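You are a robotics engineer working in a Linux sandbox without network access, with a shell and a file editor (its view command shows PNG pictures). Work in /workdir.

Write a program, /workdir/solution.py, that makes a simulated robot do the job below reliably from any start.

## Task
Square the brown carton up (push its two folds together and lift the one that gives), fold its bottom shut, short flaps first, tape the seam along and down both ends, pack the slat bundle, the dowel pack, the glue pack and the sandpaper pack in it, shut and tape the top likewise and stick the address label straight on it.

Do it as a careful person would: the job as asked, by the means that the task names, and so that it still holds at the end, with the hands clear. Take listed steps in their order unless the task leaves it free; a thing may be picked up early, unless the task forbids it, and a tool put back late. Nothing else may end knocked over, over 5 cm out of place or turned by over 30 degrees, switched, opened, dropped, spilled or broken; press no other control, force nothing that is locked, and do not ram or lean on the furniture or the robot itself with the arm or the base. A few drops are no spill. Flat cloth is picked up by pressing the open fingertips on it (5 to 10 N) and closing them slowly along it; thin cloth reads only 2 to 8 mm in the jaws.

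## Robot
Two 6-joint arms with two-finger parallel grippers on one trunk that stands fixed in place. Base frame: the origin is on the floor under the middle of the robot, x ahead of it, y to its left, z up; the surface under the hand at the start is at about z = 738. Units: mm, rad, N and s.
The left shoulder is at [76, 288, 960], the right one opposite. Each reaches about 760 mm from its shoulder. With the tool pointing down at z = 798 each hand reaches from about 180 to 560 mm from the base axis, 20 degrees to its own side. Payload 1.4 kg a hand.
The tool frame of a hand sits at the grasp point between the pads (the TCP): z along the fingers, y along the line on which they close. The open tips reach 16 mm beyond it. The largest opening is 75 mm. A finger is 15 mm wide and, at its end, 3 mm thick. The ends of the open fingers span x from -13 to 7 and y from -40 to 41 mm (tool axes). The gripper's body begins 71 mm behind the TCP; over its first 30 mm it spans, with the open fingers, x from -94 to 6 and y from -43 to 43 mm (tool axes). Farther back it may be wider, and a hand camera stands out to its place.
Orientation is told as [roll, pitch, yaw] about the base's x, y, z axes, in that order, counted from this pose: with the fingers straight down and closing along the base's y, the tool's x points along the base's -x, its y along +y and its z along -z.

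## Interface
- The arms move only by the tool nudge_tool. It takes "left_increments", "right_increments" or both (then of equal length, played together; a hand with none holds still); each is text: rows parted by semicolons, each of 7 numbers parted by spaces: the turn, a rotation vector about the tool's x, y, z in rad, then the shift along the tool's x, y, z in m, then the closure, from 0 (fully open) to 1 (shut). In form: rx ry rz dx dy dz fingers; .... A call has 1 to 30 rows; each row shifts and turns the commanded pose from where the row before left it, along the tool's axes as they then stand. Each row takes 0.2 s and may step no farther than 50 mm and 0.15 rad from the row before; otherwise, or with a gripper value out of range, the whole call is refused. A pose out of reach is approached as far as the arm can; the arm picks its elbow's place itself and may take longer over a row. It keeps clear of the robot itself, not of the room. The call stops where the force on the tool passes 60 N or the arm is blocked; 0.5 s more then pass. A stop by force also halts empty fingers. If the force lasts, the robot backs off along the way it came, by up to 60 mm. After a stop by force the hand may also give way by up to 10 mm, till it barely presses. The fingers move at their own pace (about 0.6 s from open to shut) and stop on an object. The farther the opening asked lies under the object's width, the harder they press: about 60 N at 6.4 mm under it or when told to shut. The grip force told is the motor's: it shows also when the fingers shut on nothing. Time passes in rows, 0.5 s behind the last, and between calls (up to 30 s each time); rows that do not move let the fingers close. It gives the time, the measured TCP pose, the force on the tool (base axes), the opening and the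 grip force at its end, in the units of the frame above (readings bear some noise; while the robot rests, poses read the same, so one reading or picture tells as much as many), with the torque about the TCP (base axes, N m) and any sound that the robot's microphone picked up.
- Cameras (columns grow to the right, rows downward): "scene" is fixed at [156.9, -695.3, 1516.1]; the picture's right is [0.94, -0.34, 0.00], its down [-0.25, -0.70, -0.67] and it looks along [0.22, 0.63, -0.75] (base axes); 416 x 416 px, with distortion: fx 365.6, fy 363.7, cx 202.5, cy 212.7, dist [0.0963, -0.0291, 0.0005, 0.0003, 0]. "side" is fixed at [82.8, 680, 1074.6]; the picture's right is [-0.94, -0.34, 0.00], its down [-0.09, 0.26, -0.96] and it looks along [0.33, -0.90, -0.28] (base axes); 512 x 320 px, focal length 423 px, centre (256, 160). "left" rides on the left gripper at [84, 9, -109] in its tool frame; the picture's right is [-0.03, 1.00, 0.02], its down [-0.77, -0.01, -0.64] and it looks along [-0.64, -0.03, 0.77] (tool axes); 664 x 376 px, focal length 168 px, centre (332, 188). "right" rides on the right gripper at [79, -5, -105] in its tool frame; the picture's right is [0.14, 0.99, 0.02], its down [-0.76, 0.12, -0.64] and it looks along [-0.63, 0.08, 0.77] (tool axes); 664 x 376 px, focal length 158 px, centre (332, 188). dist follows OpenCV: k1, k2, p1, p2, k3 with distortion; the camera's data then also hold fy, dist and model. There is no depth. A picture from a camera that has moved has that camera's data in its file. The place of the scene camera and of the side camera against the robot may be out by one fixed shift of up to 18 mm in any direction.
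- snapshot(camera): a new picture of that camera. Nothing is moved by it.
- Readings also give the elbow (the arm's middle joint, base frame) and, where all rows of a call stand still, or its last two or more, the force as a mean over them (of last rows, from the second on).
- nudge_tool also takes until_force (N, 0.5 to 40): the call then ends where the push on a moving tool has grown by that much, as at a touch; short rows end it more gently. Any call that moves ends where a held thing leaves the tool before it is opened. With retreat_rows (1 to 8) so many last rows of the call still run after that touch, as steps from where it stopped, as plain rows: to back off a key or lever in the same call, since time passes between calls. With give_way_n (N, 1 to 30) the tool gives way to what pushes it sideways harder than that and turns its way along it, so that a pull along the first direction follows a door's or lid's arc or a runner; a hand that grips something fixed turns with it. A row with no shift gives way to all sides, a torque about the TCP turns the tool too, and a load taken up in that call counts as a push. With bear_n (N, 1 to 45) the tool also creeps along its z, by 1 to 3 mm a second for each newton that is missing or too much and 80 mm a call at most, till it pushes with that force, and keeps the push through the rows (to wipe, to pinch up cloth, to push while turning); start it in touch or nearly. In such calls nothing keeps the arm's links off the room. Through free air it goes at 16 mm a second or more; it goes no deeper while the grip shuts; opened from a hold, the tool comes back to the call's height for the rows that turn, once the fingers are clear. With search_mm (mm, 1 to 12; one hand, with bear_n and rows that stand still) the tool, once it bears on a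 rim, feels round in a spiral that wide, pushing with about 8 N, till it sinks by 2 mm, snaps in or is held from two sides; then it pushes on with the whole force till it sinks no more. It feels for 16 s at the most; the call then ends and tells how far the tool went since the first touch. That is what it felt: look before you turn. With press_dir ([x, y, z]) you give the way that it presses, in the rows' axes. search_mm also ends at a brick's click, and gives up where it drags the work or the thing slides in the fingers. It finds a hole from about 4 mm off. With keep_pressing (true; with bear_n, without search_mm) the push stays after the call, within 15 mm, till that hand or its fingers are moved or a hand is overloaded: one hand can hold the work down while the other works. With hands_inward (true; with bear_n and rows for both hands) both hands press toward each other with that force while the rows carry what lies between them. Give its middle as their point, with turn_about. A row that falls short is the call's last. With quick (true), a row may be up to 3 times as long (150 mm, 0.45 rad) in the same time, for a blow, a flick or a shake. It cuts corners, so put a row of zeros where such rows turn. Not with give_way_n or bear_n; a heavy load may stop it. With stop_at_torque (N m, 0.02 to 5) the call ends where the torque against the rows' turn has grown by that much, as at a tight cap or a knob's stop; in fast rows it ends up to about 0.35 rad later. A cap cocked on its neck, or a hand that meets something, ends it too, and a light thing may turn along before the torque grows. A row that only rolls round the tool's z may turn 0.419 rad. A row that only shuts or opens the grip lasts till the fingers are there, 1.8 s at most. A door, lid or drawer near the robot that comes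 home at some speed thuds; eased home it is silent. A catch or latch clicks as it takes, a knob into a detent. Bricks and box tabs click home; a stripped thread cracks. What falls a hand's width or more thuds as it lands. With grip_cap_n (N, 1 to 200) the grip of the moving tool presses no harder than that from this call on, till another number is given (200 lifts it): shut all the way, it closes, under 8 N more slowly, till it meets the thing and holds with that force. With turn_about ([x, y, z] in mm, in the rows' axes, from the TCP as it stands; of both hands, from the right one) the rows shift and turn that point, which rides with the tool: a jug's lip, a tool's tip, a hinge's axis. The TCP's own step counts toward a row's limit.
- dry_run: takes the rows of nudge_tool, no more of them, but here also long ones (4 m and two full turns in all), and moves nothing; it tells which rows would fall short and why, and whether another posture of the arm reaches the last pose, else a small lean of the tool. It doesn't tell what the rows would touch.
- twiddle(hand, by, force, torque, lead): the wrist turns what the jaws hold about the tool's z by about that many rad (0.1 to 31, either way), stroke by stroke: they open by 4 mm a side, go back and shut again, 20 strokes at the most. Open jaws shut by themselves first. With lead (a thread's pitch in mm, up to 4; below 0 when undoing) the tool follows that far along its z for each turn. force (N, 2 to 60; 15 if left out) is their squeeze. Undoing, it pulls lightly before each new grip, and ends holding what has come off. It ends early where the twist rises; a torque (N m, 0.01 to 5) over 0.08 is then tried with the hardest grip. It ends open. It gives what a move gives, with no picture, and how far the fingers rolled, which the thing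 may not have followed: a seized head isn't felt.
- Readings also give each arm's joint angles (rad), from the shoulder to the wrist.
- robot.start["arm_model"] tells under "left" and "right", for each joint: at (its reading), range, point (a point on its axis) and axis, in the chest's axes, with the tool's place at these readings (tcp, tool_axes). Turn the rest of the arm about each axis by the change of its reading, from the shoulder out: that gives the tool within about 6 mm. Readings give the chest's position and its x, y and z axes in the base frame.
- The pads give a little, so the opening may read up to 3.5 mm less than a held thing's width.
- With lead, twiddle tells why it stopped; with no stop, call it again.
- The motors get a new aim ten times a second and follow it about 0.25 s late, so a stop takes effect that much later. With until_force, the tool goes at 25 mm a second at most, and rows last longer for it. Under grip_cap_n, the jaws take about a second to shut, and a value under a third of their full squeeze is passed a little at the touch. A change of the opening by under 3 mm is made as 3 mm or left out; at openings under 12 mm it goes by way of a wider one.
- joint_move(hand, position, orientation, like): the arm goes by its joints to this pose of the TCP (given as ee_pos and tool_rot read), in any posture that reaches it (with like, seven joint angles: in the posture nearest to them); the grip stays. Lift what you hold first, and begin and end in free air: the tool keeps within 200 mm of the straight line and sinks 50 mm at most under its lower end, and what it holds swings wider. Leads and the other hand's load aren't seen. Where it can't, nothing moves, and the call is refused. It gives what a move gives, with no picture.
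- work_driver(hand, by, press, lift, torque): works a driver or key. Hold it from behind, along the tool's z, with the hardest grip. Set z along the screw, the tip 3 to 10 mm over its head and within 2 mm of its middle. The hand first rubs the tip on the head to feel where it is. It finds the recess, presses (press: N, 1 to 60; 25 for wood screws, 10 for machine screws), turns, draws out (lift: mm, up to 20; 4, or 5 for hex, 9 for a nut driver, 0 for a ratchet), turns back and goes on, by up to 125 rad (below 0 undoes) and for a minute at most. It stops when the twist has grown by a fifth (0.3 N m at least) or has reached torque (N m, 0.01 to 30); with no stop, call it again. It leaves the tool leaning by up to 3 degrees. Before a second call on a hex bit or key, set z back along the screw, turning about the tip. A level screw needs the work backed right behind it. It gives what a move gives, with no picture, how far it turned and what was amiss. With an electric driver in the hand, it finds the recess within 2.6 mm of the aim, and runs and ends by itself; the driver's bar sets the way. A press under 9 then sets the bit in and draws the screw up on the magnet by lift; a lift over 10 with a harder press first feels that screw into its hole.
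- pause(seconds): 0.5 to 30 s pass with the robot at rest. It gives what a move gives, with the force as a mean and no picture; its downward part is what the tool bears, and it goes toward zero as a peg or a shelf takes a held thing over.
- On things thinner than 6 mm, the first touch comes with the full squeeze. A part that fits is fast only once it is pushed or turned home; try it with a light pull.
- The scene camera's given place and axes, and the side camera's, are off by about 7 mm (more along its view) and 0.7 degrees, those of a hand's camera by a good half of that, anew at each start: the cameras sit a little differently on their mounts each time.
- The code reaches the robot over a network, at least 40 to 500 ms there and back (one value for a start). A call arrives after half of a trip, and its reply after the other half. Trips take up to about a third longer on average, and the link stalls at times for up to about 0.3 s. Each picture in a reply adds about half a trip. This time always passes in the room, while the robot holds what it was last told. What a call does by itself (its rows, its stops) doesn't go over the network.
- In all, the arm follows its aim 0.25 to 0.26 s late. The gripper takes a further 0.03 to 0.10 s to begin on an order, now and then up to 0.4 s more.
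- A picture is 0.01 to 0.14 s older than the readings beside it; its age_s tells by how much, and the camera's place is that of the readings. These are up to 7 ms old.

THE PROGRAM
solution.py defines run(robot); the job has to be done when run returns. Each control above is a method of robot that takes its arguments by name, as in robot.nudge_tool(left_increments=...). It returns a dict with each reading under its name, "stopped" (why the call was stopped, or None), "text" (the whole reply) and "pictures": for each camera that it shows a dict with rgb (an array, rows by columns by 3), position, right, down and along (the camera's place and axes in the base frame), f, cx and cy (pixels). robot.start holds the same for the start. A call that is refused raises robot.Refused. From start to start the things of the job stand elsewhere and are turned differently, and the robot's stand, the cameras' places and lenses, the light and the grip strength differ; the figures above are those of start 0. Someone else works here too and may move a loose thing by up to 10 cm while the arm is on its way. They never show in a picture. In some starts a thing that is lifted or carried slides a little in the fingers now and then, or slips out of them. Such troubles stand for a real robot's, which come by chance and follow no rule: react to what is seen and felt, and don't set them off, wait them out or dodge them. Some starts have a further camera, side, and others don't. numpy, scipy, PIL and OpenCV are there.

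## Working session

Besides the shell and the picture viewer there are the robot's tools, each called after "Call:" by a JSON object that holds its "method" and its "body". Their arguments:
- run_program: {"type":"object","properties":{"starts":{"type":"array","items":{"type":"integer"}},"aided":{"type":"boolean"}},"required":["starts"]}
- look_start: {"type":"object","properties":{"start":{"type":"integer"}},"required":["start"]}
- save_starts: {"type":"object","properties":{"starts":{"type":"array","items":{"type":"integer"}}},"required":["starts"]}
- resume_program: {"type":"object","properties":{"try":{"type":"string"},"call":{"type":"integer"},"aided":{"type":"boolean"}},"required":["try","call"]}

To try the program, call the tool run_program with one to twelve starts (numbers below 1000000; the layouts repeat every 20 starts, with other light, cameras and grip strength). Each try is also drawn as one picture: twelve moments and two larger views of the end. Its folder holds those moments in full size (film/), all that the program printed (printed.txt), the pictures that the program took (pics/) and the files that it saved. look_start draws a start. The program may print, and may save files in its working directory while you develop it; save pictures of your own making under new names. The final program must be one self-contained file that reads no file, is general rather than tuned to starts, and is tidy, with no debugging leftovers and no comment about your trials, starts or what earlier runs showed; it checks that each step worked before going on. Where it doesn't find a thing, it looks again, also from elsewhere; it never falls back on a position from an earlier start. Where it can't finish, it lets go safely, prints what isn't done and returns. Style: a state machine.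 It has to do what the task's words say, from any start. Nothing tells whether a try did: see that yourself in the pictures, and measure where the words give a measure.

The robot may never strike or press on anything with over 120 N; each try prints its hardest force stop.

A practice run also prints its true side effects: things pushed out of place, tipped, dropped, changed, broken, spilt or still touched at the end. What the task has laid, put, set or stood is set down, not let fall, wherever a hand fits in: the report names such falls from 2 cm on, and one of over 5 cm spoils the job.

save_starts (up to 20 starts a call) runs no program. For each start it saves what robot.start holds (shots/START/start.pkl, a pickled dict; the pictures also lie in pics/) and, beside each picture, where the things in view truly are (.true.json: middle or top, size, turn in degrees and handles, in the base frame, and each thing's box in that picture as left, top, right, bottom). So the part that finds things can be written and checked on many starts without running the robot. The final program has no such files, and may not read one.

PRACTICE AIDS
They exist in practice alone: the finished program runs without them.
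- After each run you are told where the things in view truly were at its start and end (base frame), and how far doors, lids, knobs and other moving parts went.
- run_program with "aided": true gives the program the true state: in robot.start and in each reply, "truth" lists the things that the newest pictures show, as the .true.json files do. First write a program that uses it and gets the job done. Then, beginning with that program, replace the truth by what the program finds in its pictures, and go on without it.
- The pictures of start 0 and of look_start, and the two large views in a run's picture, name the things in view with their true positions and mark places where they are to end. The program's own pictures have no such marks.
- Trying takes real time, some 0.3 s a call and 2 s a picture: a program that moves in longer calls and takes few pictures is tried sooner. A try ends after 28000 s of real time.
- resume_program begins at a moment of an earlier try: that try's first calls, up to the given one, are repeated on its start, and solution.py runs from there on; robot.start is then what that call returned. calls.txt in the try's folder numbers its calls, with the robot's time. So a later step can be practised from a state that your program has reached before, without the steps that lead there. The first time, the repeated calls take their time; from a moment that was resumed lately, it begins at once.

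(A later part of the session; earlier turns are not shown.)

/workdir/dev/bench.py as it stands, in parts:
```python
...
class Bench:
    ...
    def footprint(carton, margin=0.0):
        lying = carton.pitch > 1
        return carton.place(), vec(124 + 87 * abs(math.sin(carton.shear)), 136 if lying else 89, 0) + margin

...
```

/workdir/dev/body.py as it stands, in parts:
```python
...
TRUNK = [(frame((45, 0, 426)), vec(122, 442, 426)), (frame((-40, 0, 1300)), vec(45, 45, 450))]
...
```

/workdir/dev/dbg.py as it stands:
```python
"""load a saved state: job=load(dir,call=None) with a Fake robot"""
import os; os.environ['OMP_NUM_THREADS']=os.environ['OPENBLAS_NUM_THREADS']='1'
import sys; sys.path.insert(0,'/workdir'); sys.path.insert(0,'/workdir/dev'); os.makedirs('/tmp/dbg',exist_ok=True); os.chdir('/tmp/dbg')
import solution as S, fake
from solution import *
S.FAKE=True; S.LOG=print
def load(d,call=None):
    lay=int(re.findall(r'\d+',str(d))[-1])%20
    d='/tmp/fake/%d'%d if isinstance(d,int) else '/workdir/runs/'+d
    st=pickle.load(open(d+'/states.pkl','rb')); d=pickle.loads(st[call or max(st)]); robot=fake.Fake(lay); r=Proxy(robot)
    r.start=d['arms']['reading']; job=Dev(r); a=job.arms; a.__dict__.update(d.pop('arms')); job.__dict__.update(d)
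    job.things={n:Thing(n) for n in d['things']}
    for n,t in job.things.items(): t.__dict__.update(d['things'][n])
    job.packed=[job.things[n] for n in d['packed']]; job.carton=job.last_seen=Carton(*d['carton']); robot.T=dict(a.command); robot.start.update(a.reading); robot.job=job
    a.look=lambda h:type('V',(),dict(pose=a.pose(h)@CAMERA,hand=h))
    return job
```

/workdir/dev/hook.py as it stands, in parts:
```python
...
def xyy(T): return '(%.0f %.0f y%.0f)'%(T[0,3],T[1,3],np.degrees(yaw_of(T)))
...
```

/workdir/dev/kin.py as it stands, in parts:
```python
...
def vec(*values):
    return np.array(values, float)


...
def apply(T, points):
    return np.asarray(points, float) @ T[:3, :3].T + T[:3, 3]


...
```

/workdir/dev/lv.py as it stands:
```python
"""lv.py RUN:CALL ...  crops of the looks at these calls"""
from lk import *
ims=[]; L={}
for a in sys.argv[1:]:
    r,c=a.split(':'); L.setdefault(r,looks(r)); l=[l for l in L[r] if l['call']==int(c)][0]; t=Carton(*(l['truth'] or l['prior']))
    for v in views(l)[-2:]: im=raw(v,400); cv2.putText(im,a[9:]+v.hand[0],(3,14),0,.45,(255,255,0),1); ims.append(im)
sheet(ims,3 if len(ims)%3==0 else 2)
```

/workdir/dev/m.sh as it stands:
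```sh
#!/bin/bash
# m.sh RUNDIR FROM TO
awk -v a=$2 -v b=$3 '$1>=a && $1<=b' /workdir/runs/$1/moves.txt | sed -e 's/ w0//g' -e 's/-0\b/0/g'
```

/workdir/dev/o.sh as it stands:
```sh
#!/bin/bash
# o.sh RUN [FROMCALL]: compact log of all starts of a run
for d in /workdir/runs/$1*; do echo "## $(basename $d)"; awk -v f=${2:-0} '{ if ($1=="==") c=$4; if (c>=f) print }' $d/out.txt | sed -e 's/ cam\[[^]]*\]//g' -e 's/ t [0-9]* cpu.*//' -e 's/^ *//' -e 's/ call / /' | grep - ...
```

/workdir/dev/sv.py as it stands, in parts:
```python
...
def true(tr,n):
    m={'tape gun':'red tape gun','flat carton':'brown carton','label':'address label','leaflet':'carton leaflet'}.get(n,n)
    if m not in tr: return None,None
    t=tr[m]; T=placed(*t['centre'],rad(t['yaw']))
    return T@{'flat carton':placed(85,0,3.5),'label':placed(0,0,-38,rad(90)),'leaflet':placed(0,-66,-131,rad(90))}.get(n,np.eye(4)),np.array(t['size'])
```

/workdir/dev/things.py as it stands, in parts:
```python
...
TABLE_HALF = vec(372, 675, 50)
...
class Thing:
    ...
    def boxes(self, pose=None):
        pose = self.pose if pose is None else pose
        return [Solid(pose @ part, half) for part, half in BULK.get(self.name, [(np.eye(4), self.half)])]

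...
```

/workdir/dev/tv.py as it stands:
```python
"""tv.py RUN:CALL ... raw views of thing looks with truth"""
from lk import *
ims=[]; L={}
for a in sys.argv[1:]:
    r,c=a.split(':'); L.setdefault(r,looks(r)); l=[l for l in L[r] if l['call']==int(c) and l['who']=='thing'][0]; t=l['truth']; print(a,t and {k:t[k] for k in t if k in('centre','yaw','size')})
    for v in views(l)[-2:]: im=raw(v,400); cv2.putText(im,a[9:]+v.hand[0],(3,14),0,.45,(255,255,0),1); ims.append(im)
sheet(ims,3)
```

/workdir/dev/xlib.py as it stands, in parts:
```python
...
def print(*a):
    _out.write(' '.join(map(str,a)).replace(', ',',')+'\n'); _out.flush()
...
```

```bash
cd /workdir/dev; python3 lv.py 099_start218:1202 099_start218:1206 099_start218:1214; sed -n 1,200p arms.py
```

```text
# ---------------------------------------------------------------- moving the arms
TIP = vec(-3, 0, 16)                    # the end of the shut fingers, in tool axes
CAMERA = frame((82, 0, -107), aim((-0.64, 0, 0.77), EY))
WIDEST = 75.0


class Trouble(Exception):
    """A step didn't work."""


class Moved(Trouble):
    """A thing has moved or slipped since the step was planned."""


class Arms:
    """Both arms. Poses are true ones: the errors of the motors' readings are taken out here."""

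    def __init__(self, robot):
        self.robot, self.reading = robot, robot.start
        self.errors = {h: 0 * ERROR_SPREAD for h in HANDS}
        self.opening = {h: WIDEST for h in HANDS}
        self.carried = {h: NO_BALLS for h in HANDS}
        self.weight = {h: (0.0, TIP) for h in HANDS}
        self.command = {h: self.read_pose(h) for h in HANDS}
        self.aimed = {h: self.pose(h) for h in HANDS}
        self.in_doubt = set()           # hands whose command the robot may have cut short

    def read_pose(self, hand):
        return frame(self.reading[hand + "_ee_pos"], Rotation.from_euler("xyz", self.reading[hand + "_tool_rot"]).as_matrix() @ DOWN)

    def read_joints(self, hand):
        return np.delete(self.reading[hand + "_joint angles"], 2)

    def joints(self, hand):
        q = self.read_joints(hand)
        strain = np.clip(q - joints_for(hand, self.command[hand])[0], -0.5, 0.5)
        return q + sag(q) + self.errors[hand][:6] + JOINT_FLEX * JOINT_STIFFNESS * strain

    def pose(self, hand):
        return shifted(tool_pose(hand, self.joints(hand)), self.errors[hand][12:])

    def tip(self, hand):
        return apply(self.pose(hand), TIP)

    def width(self, hand):
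        return self.reading[hand + "_gripper_width"]

    def force(self, hand):
        return vec(*self.reading[hand + "_force"])

    def balls(self, hand):
        return arm_balls(hand, self.joints(hand), self.width(hand), self.carried[hand]) + (*self.errors[hand][12:], 0)

    def motor_pose(self, hand, T):
        """What the motors are told so that the loaded arm comes to a true pose."""
        q = joints_for(hand, shifted(T, -self.errors[hand][12:]))[0]
        weight, centre = self.weight[hand]
        if weight:
            q = q + jacobian(hand, q, centre)[2] * weight * (1 / JOINT_STIFFNESS + JOINT_FLEX)
        return tool_pose(hand, within_limits(hand, q - sag(q) - self.errors[hand][:6]))

    def move(self, paths, step=30.0, rows=1):
        """Moves the hands together through their poses, by at most step mm in a row."""
        paths = {h: np.reshape(path, (-1, 4, 4)) for h, path in paths.items()}
        tracks = {h: [self.command[h]] for h in paths}
        for i in range(max(map(len, paths.values()))):
            legs = {h: (tracks[h][-1], self.motor_pose(h, path[min(i, len(path) - 1)])) for h, path in paths.items()}
            changes = [inverse(A) @ B for A, B in legs.values()]
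            n = math.ceil(max([rows] + [np.linalg.norm(D[:3, 3]) / step for D in changes]
                              + [np.linalg.norm(to_rotvec(D[:3, :3])) / 0.13 for D in changes]))
            for h, (A, B) in legs.items():
                tracks[h] += [blend(A, B, (k + 1) / n) for k in range(n)]
        self.aimed.update({h: path[-1] for h, path in paths.items()})
        for first in range(0, len(tracks[h]) - 1, 30):
            self.play({h: track[first:first + 31] for h, track in tracks.items()})

    def play(self, tracks, **settings):
        rows = {}
        for h, track in tracks.items():
            changes = [inverse(A) @ B for A, B in zip(track, track[1:])]
            rows[h + "_increments"] = ";".join(" ".join(f"{v:.7f}" for v in (
                *to_rotvec(D[:3, :3]), *D[:3, 3] / 1000, 1 - self.opening[h] / WIDEST)) for D in changes)
        try:
            self.reading = self.robot.nudge_tool(**rows, **settings)
        except self.robot.Refused as refusal:
            raise Trouble(f"the move is refused: {refusal}") from refusal
        moving = any(track[0] is not track[-1] for track in tracks.values())
        stopped, short_row = self.reading["stopped"], moving and re.search(r"out of reach.*?(\d+)", self.reading["text"])
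        for h, track in tracks.items():
            self.command[h] = track[:int(short_row[1]) + 1][-1] if short_row else self.read_pose(h) if stopped else track[-1]
            if stopped or short_row or apart(self.command[h], self.read_pose(h)) > 30:
                self.in_doubt.add(h)
        if stopped or short_row:
            self.aimed.update({h: self.pose(h) for h in tracks})
            raise (Moved if "left the tool" in str(stopped) else Trouble)(f"the move ended early: {stopped or 'out of reach'}")

    def renew_command(self, hand):
        """Tells the robot the whole pose of a hand, so that the rows count from a known one again."""
        T = self.command[hand]
        with contextlib.suppress(self.robot.Refused):
            self.reading = self.robot.joint_move(hand=hand, position=T[:3, 3].tolist(), like=list(self.reading[hand + "_joint angles"]),
                                                 orientation=Rotation.from_matrix(T[:3, :3] @ DOWN).as_euler("xyz").tolist())
            if self.reading["stopped"]:
                self.command[hand] = self.read_pose(hand)
            else:
                self.in_doubt.remove(hand)

    def settle(self, hand):
        """Moves the hand on by as much as the joints' friction has kept it from its aim."""
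        self.move({hand: shifted(self.aimed[hand], np.clip(apply(self.aimed[hand], TIP) - self.tip(hand), -9, 9))}, rows=2)

    def grip(self, hand, opening, force=200):
        if opening != self.opening[hand]:
            self.opening[hand] = opening
            self.play({hand: [self.command[hand]] * 3}, grip_cap_n=force)

    def wait(self, seconds):
        self.reading = self.robot.pause(seconds=seconds)

    def route(self, hand, goal, boxes, alone=False):
        """Poses that lead to a goal, clear of the boxes and of the other arm; None if there is no way."""
        other = self.balls(OTHER[hand])

        def gap(q):
            balls = arm_balls(hand, q, self.width(hand), self.carried[hand])
            return np.min([gap_to_self(hand, balls), gap_between(balls, other) + (1000 if alone else -10), gap_to_boxes(balls, boxes)], 0)

        ends = joints_for(hand, self.aimed[hand])[0], joints_for(hand, goal)[0]
        path = find_path(*ends, gap, 35.0) or find_path(*ends, gap, 20.0)
        if path is None:
            return None
        way = np.r_[0, np.cumsum(np.abs(np.diff(path, axis=0) * (1.4, 1.4, 1.2, 1, 1, 1)).max(1) + 1e-9)]
        shares = np.linspace(0, way[-1], int(way[-1] / 0.085) + 2)[1:]
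        return [tool_pose(hand, q) for q in np.column_stack([np.interp(shares, way, angles) for angles in np.transpose(path)])]

    def travel(self, hand, goal, boxes):
        """Goes through free air."""
        path = self.route(hand, goal, boxes)
        if not path:
            raise Trouble(f"the {hand} arm finds no free way")
        self.move({hand: path}, step=45)
        if hand in self.in_doubt:
            self.renew_command(hand)
        if np.linalg.norm(self.tip(hand) - apply(goal, TIP)) > 30:
            raise Trouble(f"the {hand} arm met something on its way")

    def look(self, hand):
        picture = self.robot.snapshot(camera=hand)["pictures"][hand]
        view = View(hand, picture, self.read_pose(hand), {h: self.joints(h) - self.errors[h][:6] for h in HANDS},
                    {h: self.width(h) for h in HANDS})
        return view.place(self.errors, self.carried)
```

View /workdir/pics/z.png

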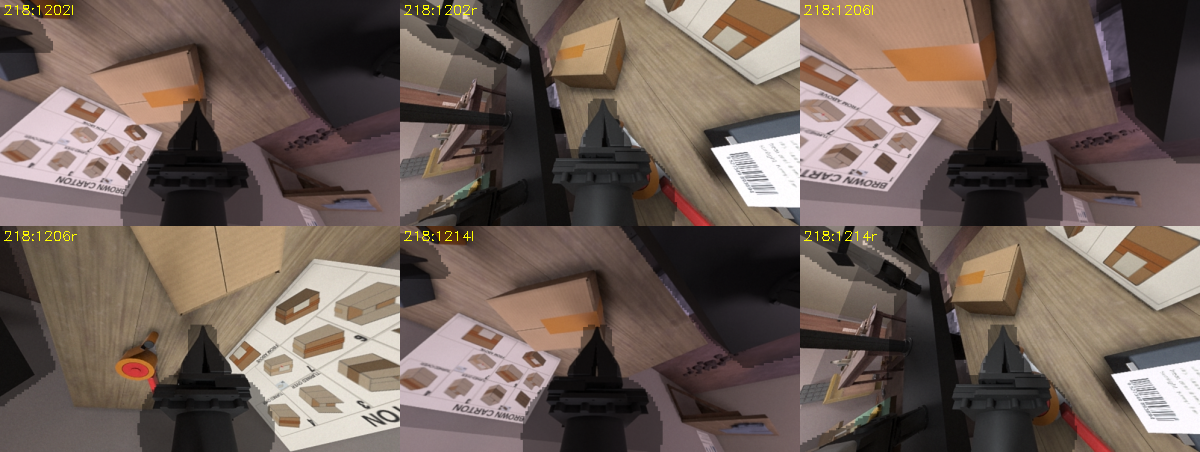

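```bash
cd /workdir/dev; grep -n "== tape \|== turn_round" ../runs/099_start235/out.txt | tr '\n' ';'; grep -h "heard" ../runs/099_start235/out.txt | tr -s ' ' | tr '\n' ';'; echo; grep -h "heard" ../runs/099_start218/out.txt | tr -s ' ' | tr '\n' ';'
```

```text
131:== tape call 383 t 759 cpu 103;161:== turn_round call 432 t 859 cpu 106;165:== turn_round call 447 t 892 cpu 109;169:== turn_round call 458 t 918 cpu 112;173:== turn_round call 470 t 946 cpu 115;177:== turn_round call 481 t 968 cpu 119;180:== tape call 485 t 980 cpu 119;322:== tape call 835 t 1671 cpu 160;353:== turn_round call 883 t 1766 cpu 163;357:== turn_round call 898 t 1799 cpu 166;361:== turn_round call 912 t 1832 cpu 168;365:== turn_round call 924 t 1857 cpu 171;368:== tape call 928 t 1868 cpu 171; >> 405 heard: rip; >> 406 heard: rip; >> 411 heard: rip; >> 412 heard: rip; >> 413 heard: rip; >> 414 heard: rip; >> 417 heard: snap; >> 505 heard: rip; >> 506 heard: rip; >> 511 heard: rip; >> 512 heard: rip; >> 513 heard: rip; >> 514 heard: rip; >> 517 heard: snap; >> 855 heard: rip; >> 856 heard: snap, rip; >> 857 heard: rip; >> 862 heard: rip; >> 863 heard: rip; >> 864 heard: rip; >> 865 heard: rip; >> 868 heard: snap; >> 948 heard: rip; >> 949 heard: snap, rip; >> 950 heard: rip; >> 955 heard: rip; >> 956 heard: rip; >> 957 heard: rip; >> 958 heard: rip; >> 961 heard: snap;
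```

```bash
cd /workdir/dev; grep -n "leaflet" things.py job.py find.py | cut -c1-220; sed -n 124,160p job.py; python3 - <<'E'
import json,glob
for L in range(20):
    fs=glob.glob('/workdir/shots/%d/pics/*scene*.true.json'%L)
    if not fs: continue
    T=json.load(open(fs[0])); T=T if isinstance(T,list) else T.get('things',T)
    print(L,[{k:t[k] for k in t if k in('centre','top','size','yaw','tilt')} for t in T if 'leaf' in t['name']] or [t['name'] for t in T if 'carton' not in t['name']])
E
./m.sh ../runs/099_start235 432 481 | grep "|" | awk 'NR%4<3'; ./o.sh ../runs/099_start235 430 | head -16
```

```text
things.py:10:    "leaflet": ((30, 210, 1), 0, [(tint(-1, -1.4, 0.6), tint(-0.7, -0.3, 2))]),
things.py:24:         "leaflet": [LEAFLET], "label": [LABEL]}
things.py:26:        "leaflet": [(placed(90, 0, 0), vec(120, 235, 3)), LEAFLET], "label": [(placed(14, 0, 0), vec(74, 64, 41))]}
things.py:121:        plans, found = [{"tape gun": LOOKS["tape gun"], "leaflet": [LEAFLET_FOOT]}.get(self.name, [(np.eye(4), self.half)])], []
    def choose_places(self):
        grid = lambda xs, ys, yaws: placed(*np.transpose(list(itertools.product(xs, ys, [self.floor], np.radians(yaws)))))
        packs, gun = [self.things[name] for name in PACKS], self.things["tape gun"]
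        fixed = self.around(*packs)
        borne = lambda places, x, y: np.all([self.on_table((places @ (a, b, 0, 1))[:, :3]) for a in (-x, x) for b in (-y, y)], 0)

        def clear(places, x, y):
            rim = np.array([(a, b, 20, 1) for a in np.linspace(-x, x, 9) for b in np.linspace(-y, y, 5)])
            return np.min([gap_to_box((places @ rim.T).swapaxes(1, 2), *box).min(1) for box in fixed[1:]], 0)

        places = grid(range(320, 441, 20), range(-60, 141, 20), range(-100, -79, 5))
        score = np.min([rate(h, Options(poses), [fixed] * 3) for h, poses in squaring_poses(places).items()]
                       + [clear(places, 205, 136), 100 * borne(places, 240, 45)], 0)
        score -= [apart(T, placed(380, 0, self.floor, -SQUARE)) / 30 + apart(T, self.carton.place()) / 100 for T in places]
        self.places["flat"] = places[score.argmax()]
        places = grid(range(340, 441, 10), range(-80, 101, 10), range(-80, -54, 5))
        shut = Carton(0, 0, self.floor, 0, other_flaps=SQUARE)
        taping = [rate("right", gun_options(shut.moved(places @ placed(along, aside, 0, aside / 150))), [self.around(*packs, gun)] * 5)
                  for along in (-15, 15) for aside in (-15, 15)]
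        score = np.minimum(clear(places, 124, 89) / 3, AMPLE) + np.min(taping, 0).clip(max=12) + 100 * borne(places, 110, 75)
        self.places["work"] = places[np.argmax(score - [apart(T, placed(380, -10, self.floor, rad(-65))) / 8 for T in places])]
        self.places["facing"] = placed(*self.places["work"][:3, 3], rad(-88))
        return self.clear_space

    def work_zones(self):
        """Where nothing may lie while the carton is worked on."""
        zones = [(self.places["work"] @ about(2, yaw), vec(180, 125, 0)) for yaw in (0, SQUARE)]
        if self.carton.pitch and not self.carton.other_flaps:
            zones += [(self.places["flat"] @ placed(0, 15, 0), vec(345, 105, 0))] + [(blend(self.carton.place(), self.places["flat"], s), vec(210 + 15 * s, 140 + 15 * s, 0))
                                                                   for s in (0.3, 0.65, 1)]
        return zones

    def is_handy(self, pack, poses, rating=10):
        """Whether a hand can take the pack from straight above at these poses."""
        grips = pack_grips(pack)[0][:2]
        options = Options(shifted(poses[:, None, None] @ grips[:, None], vec(0, 55)[:, None] * EZ).reshape(-1, 2, 4, 4), self.jaws_for(pack))
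        return np.max([rate(h, options, [self.around(pack)] * 2).reshape(-1, 2) for h in HANDS], (0, 2)) > rating
0 ['slat bundle', 'dowel pack', 'glue pack', 'sandpaper pack', 'address label']
1 ['slat bundle', 'dowel pack', 'glue pack', 'sandpaper pack', 'address label']
2 ['slat bundle', 'dowel pack', 'glue pack', 'sandpaper pack', 'address label', 'red tape gun']
3 ['slat bundle', 'dowel pack', 'glue pack', 'sandpaper pack', 'address label', 'red tape gun']
4 ['slat bundle', 'dowel pack', 'glue pack', 'sandpaper pack', 'address label']
5 ['slat bundle', 'dowel pack', 'glue pack', 'sandpaper pack', 'address label', 'label feeder']
6 ['slat bundle', 'dowel pack', 'glue pack', 'sandpaper pack', 'address label', 'red tape gun']
7 ['slat bundle', 'dowel pack', 'glue pack', 'sandpaper pack', 'address label']
8 ['slat bundle', 'dowel pack', 'glue pack', 'sandpaper pack', 'address label', 'red tape gun']
9 ['slat bundle', 'dowel pack', 'glue pack', 'sandpaper pack', 'address label', 'red tape gun']
10 ['slat bundle', 'dowel pack', 'glue pack', 'sandpaper pack', 'address label', 'red tape gun']
11 ['slat bundle', 'dowel pack', 'glue pack', 'sandpaper pack', 'address label']
12 ['slat bundle', 'dowel pack', 'glue pack', 'sandpaper pack', 'address label']
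13 ['slat bundle', 'dowel pack', 'glue pack', 'sandpaper pack', 'address label']
14 [{'centre': [605.0, -393.0, 866.0], 'size': [420.0, 193.0, 265.0], 'yaw': -121.0, 'tilt': 0}]
15 ['slat bundle', 'dowel pack', 'glue pack', 'sandpaper pack', 'address label', 'red tape gun']
16 ['slat bundle', 'dowel pack', 'glue pack', 'sandpaper pack', 'address label', 'red tape gun']
17 ['slat bundle', 'dowel pack', 'glue pack', 'sandpaper pack', 'address label', 'label feeder']
18 ['slat bundle', 'dowel pack', 'glue pack', 'sandpaper pack', 'address label']
19 ['slat bundle', 'dowel pack', 'glue pack', 'sandpaper pack', 'address label', 'red tape gun']
439 l [366 152 191] e[0 1 2] F[0 0 0] | r [386 -154 191] e[1 -1 2] F[0 0 0]
440 l [511 54 164] e[-7 70 0] F[0 2 0] | r [248 -74 160] e[6 -69 -4] F[-1 -2 1]
442 l [534 2 215] e[-1 0 1] F[-2 0 0] | r [225 -23 210] e[0 -1 -4] F[0 0 0]
452 l [359 136 193] e[-1 1 4] F[1 0 1] | r [376 -132 190] e[0 0 1] F[1 0 0]
453 l [483 66 165] e[0 10 1] F[0 2 0] | r [280 -85 161] e[1 -7 -3] F[1 -1 0]
463 l [256 77 191] e[-2 0 2] F[-1 0 0] | r [509 -96 186] e[0 0 -3] F[2 0 0]
464 l [313 153 161] e[-72 24 -3] F[-9 4 5] | r [375 -150 161] e[0 -1 -3] F[1 0 0]
465 l [366 145 211] e[-2 0 -3] F[0 0 -1] | r [391 -166 209] e[-1 0 -5] F[2 0 0]
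476 l [366 135 165] e[-12 7 1] F[-2 1 3] | r [389 -153 165] e[14 -3 1] F[1 0 1]
477 l [367 145 211] e[-1 -1 -3] F[1 0 -1] | r [392 -167 209] e[0 -1 -5] F[0 1 0]
## 099_start235
== turn_round 432
432 plan push it along 22 l az-76 tilt40 r az36 tilt20
447 inspect C(369 5 y-140 p0 s1|90 90 90 90) q0.76
== turn_round 447
447 plan push it along 28 l az-36 tilt20 r az72 tilt10
458 inspect C(385 -12 y166 p0 s0|90 90 90 90) q0.53
== turn_round 458
458 plan push it along 27 l az-36 tilt20 r az77 tilt30
470 inspect C(412 -4 y135 p0 s1|90 90 90 90) q0.61
== turn_round 470
470 plan push it along 28 l az-36 tilt20 r az72 tilt20
481 inspect C(382 -8 y118 p0 s1|90 90 90 90) q0.68
== turn_round 481
== ready_gun 481
== tape 485
```

```bash
cd /workdir/dev; sed -n 1,30p things.py | cut -c1-200; cat > g8.py <<'E'
from dbg import *
import cv2
ims=[]
for run,call,tips in (('099_start218',1163,[(242,-134),(518,-15)]),('099_start218',1202,[(342,165),(378,-152)]),('099_start235',898,[])):
    job=load(run,call); im=np.full((450,400,3),255,np.uint8); P=lambda p:(int(200-p[1]/3),int(350-p[0]/3))
    def box(T,h,c):
        pts=np.array([P(apply(T,vec(a,b,z)*h)) for a in(-1,1) for b in(-1,1) for z in (-1,1)]); cv2.polylines(im,[cv2.convexHull(pts)],True,c,1)
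    box(job.table,TABLE_HALF,(0,0,0)); box(*TRUNK[0],(90,90,90))
    for n,t in job.things.items():
        if t not in job.packed:
            for b in t.boxes(): box(*b,(0,0,200))
        print(n,xyy(t.pose),end='; ')
    print()
    box(*job.footprint(job.carton),(0,150,0))
    for t in tips: cv2.circle(im,P(t),3,(255,0,0),-1)
    ims.append(im[:380])
cv2.imwrite('/workdir/pics/z.png',np.hstack(ims))
E
python3 g8.py; ./m.sh ../runs/099_start235 883 924 | grep "|"; ls ../runs/099_start218/film
```

```text
# ---------------------------------------------------------------- the table and the things on it
TABLE_HALF = vec(372, 675, 50)
PACKS = ("slat bundle", "sandpaper pack", "glue pack", "dowel pack")
KINDS = {  # half sizes, the share by which they vary, and pairs of tints that may set its top and its rim off from the table
    "tape gun": ((153, 62, 29), 0, [(tint(1, 0.2), tint(1.4, 2.2))]),
    "flat carton": ((205, 135.5, 5.5), 0, [(tint(*hue, 0.3), 4 * tint(*hue)) for hue in ((-0.2, 1), (0.6, 0.8), (1, 0), (0.6, -0.8))]),
    "label": ((57, 38, 38), 0, [(tint(0, 0, 0.6), tint(0.2, 0.4, 1.2))]),
    "leaflet": ((30, 210, 1), 0, [(tint(-1, -1.4, 0.6), tint(-0.7, -0.3, 2))]),
    "dowel pack": ((42, 23.5, 16), 0.04, [(tint(-2, 0), tint(-5, 1))]),
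    "sandpaper pack": ((49.5, 25.5, 12), 0.04, [(tint(1.2, 1, 0.2), tint(2, 2, 0.3))]),
    "slat bundle": ((100, 22.5, 11.5), 0.01, [(tint(-0.2, -0.2, 1), tint(0.4, 0))]),
    "glue pack": ((54.5, 20, 17), 0.04, [(tint(-1, -1.4, 0.6), tint(-4, -5)), (tint(-1.4, 0, 0.6), tint(-5, 2))]),
}
GUN_HANDLE = (placed(-91, -17.5, 0), vec(60, 11, 15))
# How the gun rests on the table after none to three quarter turns about its length.
SIDES = placed(0, 0, vec(0, 17, -2, 20)) @ about(1, -np.radians((0, 6.6, 5, 21.4))) @ about(0, np.radians((0, 90, 180, 270)))
LEAFLET = (placed(65, 0, 131) @ about(1, rad(35.5)), vec(2, 210, 163))
LEAFLET_FOOT = (placed(-17, 0, 0), vec(14, 215, 1))
LABEL = (placed(0, 0, 38), vec(57, 38, 0.2))
FEEDER = (placed(27, 0, 0), vec(59, 60, 37))
LOOKS = {"tape gun": [GUN_HANDLE] + [(placed(35, 9, 0, rad(30 * k)), vec(52.5, 14.2, 24)) for k in range(6)],
         "leaflet": [LEAFLET], "label": [LABEL]}
BULK = {"tape gun": [GUN_HANDLE, (placed(35, 9, 0), vec(50, 50, 29)), (placed(112, -28, 0, rad(-30)), vec(48, 22, 29))],
        "leaflet": [(placed(90, 0, 0), vec(120, 235, 3)), LEAFLET], "label": [(placed(14, 0, 0), vec(74, 64, 41))]}


def side_of(pose):
    return round(2 * math.atan2(pose[2, 1], pose[2, 2]) / math.pi) % 4
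tape gun (404 -381 y112); label (579 -391 y-8); leaflet (722 -73 y-1); sandpaper pack (402 -18 y-66); dowel pack (402 -15 y-66); glue pack (334 -18 y114); slat bundle (338 -27 y114); 
tape gun (404 -381 y112); label (579 -391 y-8); leaflet (722 -73 y-1); sandpaper pack (402 -18 y-66); dowel pack (402 -15 y-66); glue pack (334 -18 y114); slat bundle (338 -27 y114); 
tape gun (298 -530 y32); label (514 -498 y-13); leaflet (687 -127 y-2); dowel pack (395 5 y-66); glue pack (346 -38 y-66); sandpaper pack (387 28 y-66); slat bundle (339 -20 y114); 
890 l [443 116 109] e[0 0 4] F[0 0 1] | r [321 -122 107] e[0 0 2] F[0 -1 0]
891 l [352 114 92] e[87 83 12] F[7 24 20] | r [389 -146 80] e[-105 -94 0] F[-13 -19 14]
892 l [260 58 126] e[0 2 -4] F[1 0 -1] | r [500 -81 124] e[0 -5 -6] F[-1 1 -1]
904 l [278 78 108] e[1 0 3] F[-1 0 0] | r [470 -106 109] e[1 1 4] F[0 0 1]
905 l [280 74 82] e[16 118 2] F[3 19 9] | r [478 -94 80] e[-19 -119 0] F[-7 -24 13]
906 l [246 -26 127] e[2 3 -3] F[0 -1 0] | r [517 5 132] e[1 -4 2] F[-2 -1 0]
917 l [437 124 108] e[1 1 3] F[1 0 0] | r [299 -149 107] e[1 0 2] F[1 0 1]
918 l [291 86 82] e[20 11 2] F[1 1 1] | r [486 -130 79] e[-4 -35 -1] F[-1 -3 0]
919 l [267 101 127] e[-1 2 -3] F[0 0 -1] | r [491 -120 125] e[-1 -1 -5] F[-1 0 -1]
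00_0s.png
01_80s.png
02_140s.png
03_230s.png
04_364s.png
05_567s.png
06_912s.png
07_1033s.png
08_1277s.png
09_1573s.png
10_1934s.png
11_2367s.png
```

View /workdir/pics/z.png

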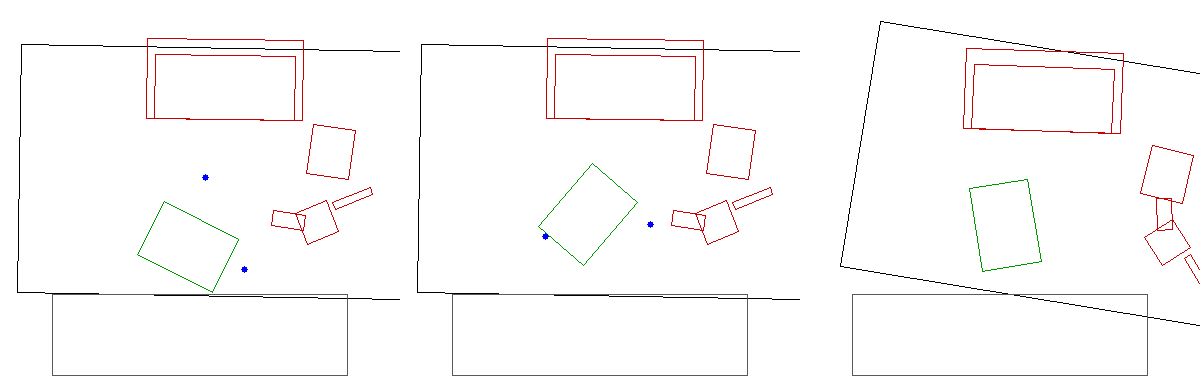

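```bash
cd /workdir/dev; grep "see tape\|found" ../runs/099_start234/out.txt | head -8; ./m.sh ../runs/099_start234 419 424;  ./m.sh ../runs/099_start234 441 447; ./m.sh ../runs/099_start234 481 485; cat body.py; python3 tv.py 099_start234:380 099_start234:383 099_start234:403 099_start234:406
```

```text
   found tape 1/0.91 labe 2/1.12 sand 2/1.02 dowe 1/0.84 slat 1/0.69 glue 1/0.53 floor err 2.4
   380 see tape  2 True (33 -531 y-53) d3 err [-3 -1 -0] fit 0.84/0.91
   383 see tape  1 True (29 -530 y-55) d8 err [-7 -0 -2] fit 0.55/0.91
   399 see tape  2 True (31 -533 y-56) d4 err [-3 0 0] fit 0.86/0.91
   403 see tape  2 True (31 -534 y-56) d1 err [-3 -1 0] fit 0.87/0.91
   406 see tape  1 True (32 -536 y-56) d4 err [-2 -3 -0] fit 0.54/0.91
   419 see tape  2 True (31 -534 y-56) d3 err [-3 -1 -0] fit 0.87/0.91
   421 see tape  1 True (32 -537 y-56) d3 err [-2 -4 -0] fit 0.55/0.91
420 r [-32 -472 64] e[0 0 -1] F[0 -1 -1] w48
422 r [-31 -476 18] e[0 -2 8] F[-1 1 10] w48
423 r [-31 -476 17] e[0 -1 8] F[0 3 8] w22
424 r [-28 -486 45] e[0 0 0] F[0 0 -3] w22
442 r [-77 -514 97] e[1 -1 0] F[0 -1 0] w48
443 r [-33 -478 65] e[1 0 0] F[0 0 -1] w48
445 r [-32 -483 17] e[0 -3 7] F[0 -1 10] w48
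446 r [-33 -481 17] e[-1 -1 7] F[0 1 10] w22
447 r [-23 -504 55] e[0 0 0] F[0 0 -3] w22
482 r [-47 -494 56] e[-1 -6 1] F[1 1 1] w48
484 r [-31 -478 16] e[-3 -3 4] F[0 -3 5] w48
485 r [-30 -477 15] e[-3 -2 3] F[0 1 1] w34


# ---------------------------------------------------------------- the robot's shape
def _rod(a, b, r0, r1, n):
    return [[*(np.array(a) + (np.array(b) - a) * s), r0 + (r1 - r0) * s] for s in np.linspace(0, 1, n)]


# Balls (x, y, z, radius) in tool axes.
FINGER_BALLS = np.array([[-3, 0, 10, 6], [-5, 0, -4, 9], [-6, 0, -22, 12], [-28, 0, -24, 11], [-10, 0, -46, 17],
                         [-38, 0, -48, 16], [-62, 0, -56, 13]], float)
HAND_BALLS = np.array([[x, y, -86, 22] for x in (-12, -44, -76) for y in (-22, 22)]
                      + _rod((-44, 0, -115), (-44, 0, -175), 34, 38, 3)
                      + _rod((5, 0, -135), (55, 0, -128), 12, 12, 3) + [[84, 0, -114, 24]], float)
NO_BALLS = np.zeros((0, 4))
TRUNK = [(frame((45, 0, 426)), vec(122, 442, 426)), (frame((-40, 0, 1300)), vec(45, 45, 450))]


class Solid(NamedTuple):
    """A box that not even the fingertips may touch."""
    pose: np.ndarray
    half: np.ndarray


def arm_balls(hand, q, opening, carried=NO_BALLS):
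    """Balls that cover an arm, for many postures at once: (postures, balls, 4)."""
    q = np.atleast_2d(q)
    zero = np.zeros(len(q))
    out = np.stack([np.cos(q[:, 0]), np.sin(q[:, 0]), zero], 1)
    across = np.stack([-out[:, 1], out[:, 0], zero], 1)
    along = lambda lean: np.sin(lean)[:, None] * out + np.cos(lean)[:, None] * EZ
    shoulder = vec(60, -300, 960) + 20 * out
    elbow = shoulder + UPPER_ARM * along(q[:, 1])
    knee = elbow + 75 * along(q[:, 1] + q[:, 2] - 0.9)
    wrist = elbow + FOREARM * along(q[:, 1] + q[:, 2] - FOREARM_BEND)
    lean = q[:, 1:4].sum(1)
    link, x0 = along(lean), along(lean + math.pi / 2)
    c5, s5, c6, s6 = (f(q[:, j:j + 1]) for j in (4, 5) for f in (np.cos, np.sin))
    y0, z = s5 * across - c5 * link, c5 * across + s5 * link
    axes = np.stack([c6 * x0 + s6 * y0, c6 * y0 - s6 * x0, z], 1)
    finger = FINGER_BALLS + np.maximum(opening / 2 + 7 - FINGER_BALLS[:, 3:], 0) * (0, 1, 0, 0)
    local = np.vstack([carried, finger, finger * (1, -1, 1, 1), HAND_BALLS])
    places = [(wrist + WRIST_LINK * link)[:, None] + (local[:, :3] - WRIST_IN_TOOL) @ axes]
    radii = [local[:, 3]]
    for a, b, n, r in ((wrist + WRIST_LINK * link - 70 * x0, wrist, 2, 39), (wrist, knee, 5, 36), (elbow, shoulder, 6, 42)):
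        places.append(a[:, None] + (b - a)[:, None] * np.linspace(0, 1, n)[None, :, None])
        radii.append(np.full(n, float(r)))
    places = np.concatenate(places, 1) * (1, -SIDE[hand], 1)
    return np.concatenate([places, np.broadcast_to(np.concatenate(radii)[None, :, None], places.shape[:2] + (1,))], 2)


def gap_to_box(balls, pose, half):
    """Distance of each ball from a box; below 0 inside it."""
    d = np.abs(pose[:3, :3].T @ (balls[..., :3] - pose[:3, 3]).reshape(-1, 3).T) - half[:, None]
    return (np.sqrt((np.maximum(d, 0) ** 2).sum(0)) + np.minimum(d.max(0), 0)).reshape(balls.shape[:-1]) - balls[..., 3]


def gap_to_boxes(balls, boxes, plenty=80.0):
    """Least distance of the balls from the boxes, for each posture."""
    gap, lowest = np.full(len(balls), plenty), (balls[..., 2] - balls[..., 3]).min(0)
    low, high = (balls[..., :3] - balls[..., 3:]).min((0, 1)), (balls[..., :3] + balls[..., 3:]).max((0, 1))
    for pose, half in boxes:
        extent = np.abs(pose[:3, :3]) @ half + plenty
        if (low < pose[:3, 3] + extent).all() and (high > pose[:3, 3] - extent).all():
            gap = np.minimum(gap, gap_to_box(balls[:, lowest < pose[2, 3] + extent[2]], pose, half).min(1))
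    return gap


def gap_between(a, b):
    """Least distance between two sets of balls, for each posture."""
    squares = (a[..., :3] ** 2).sum(-1)[..., None] + (b[..., :3] ** 2).sum(-1)[:, None] - 2 * a[..., :3] @ b[..., :3].swapaxes(1, 2)
    return ((np.sqrt(np.abs(squares)) - b[:, None, :, 3]).min(2) - a[..., 3]).min(1)


def gap_to_self(hand, balls):
    """Least distance of an arm from the trunk, and of its hand from its own upper arm."""
    foot = np.broadcast_to(vec(60, 300 * SIDE[hand], 900, 55), (len(balls), 1, 4))
    return np.minimum(gap_between(balls[:, :-13], np.concatenate([balls[:, -6:], foot], 1)), gap_to_boxes(balls[:, :-3], TRUNK))


def find_path(start, goal, gap, margin):
    """Postures from start to goal that keep clear, by two trees that grow toward each other; None if there is none."""
    low, high = JOINT_LOW + (0, 0, 0.4, 0.03, 0.2, 0.03), JOINT_HIGH - (0, 0, 0.03, 0.03, 0.2, 0.03)
    ends = np.array([start, goal])
    end_gaps = np.minimum(gap(ends) - 3, margin)

    def free(a, b):
        q = np.linspace(a, b, int(np.abs(a - b).max() / 0.03) + 2)
        from_ends = np.abs(q[:, None] - ends).max(-1)
        return (gap(q) >= np.minimum(margin, (end_gaps + 70 * from_ends).min(1))).all()

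    path = [start, goal] if free(start, goal) else None
    trees, rng = ([[start]], [[goal]]), np.random.default_rng(0)
    for attempt in range(1500):
        if path:
            break
        tree, other = trees[attempt % 2], trees[1 - attempt % 2]
        q = np.clip(start + rng.random() * (goal - start) + rng.normal(size=6) * rng.uniform(0.1, 0.9), low, high)
        branch = min(tree, key=lambda b: np.abs(b[-1] - q).sum())
        q = branch[-1] + (q - branch[-1]) * min(1.0, 0.5 / np.abs(q - branch[-1]).max())
        if free(branch[-1], q):
            tree.append(branch + [q])
            meet = min(other, key=lambda b: np.abs(b[-1] - q).sum())
            if free(q, meet[-1]):
                path = (tree[-1] + meet[::-1])[::1 if attempt % 2 == 0 else -1]
    if path and len(path) > 2:
        path = [q for a, b in zip(path, path[1:]) for q in np.linspace(a, b, 4, endpoint=False)] + [goal]
        for _ in range(60):
            i, j = sorted(rng.choice(len(path), 2, replace=False))
            if free(path[i], path[j]):
                path[i:j + 1] = np.linspace(path[i], path[j], j - i + 1)
    return path
099_start234:380 {'centre': [36.0, -530.0, 763.0], 'size': [307.0, 125.0, 58.0], 'yaw': -53.0}
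099_start234:383 {'centre': [36.0, -530.0, 763.0], 'size': [307.0, 125.0, 58.0], 'yaw': -53.0}
099_start234:403 {'centre': [34.0, -533.0, 763.0], 'size': [307.0, 125.0, 58.0], 'yaw': -56.0}
099_start234:406 {'centre': [34.0, -533.0, 763.0], 'size': [307.0, 125.0, 58.0], 'yaw': -56.0}
```

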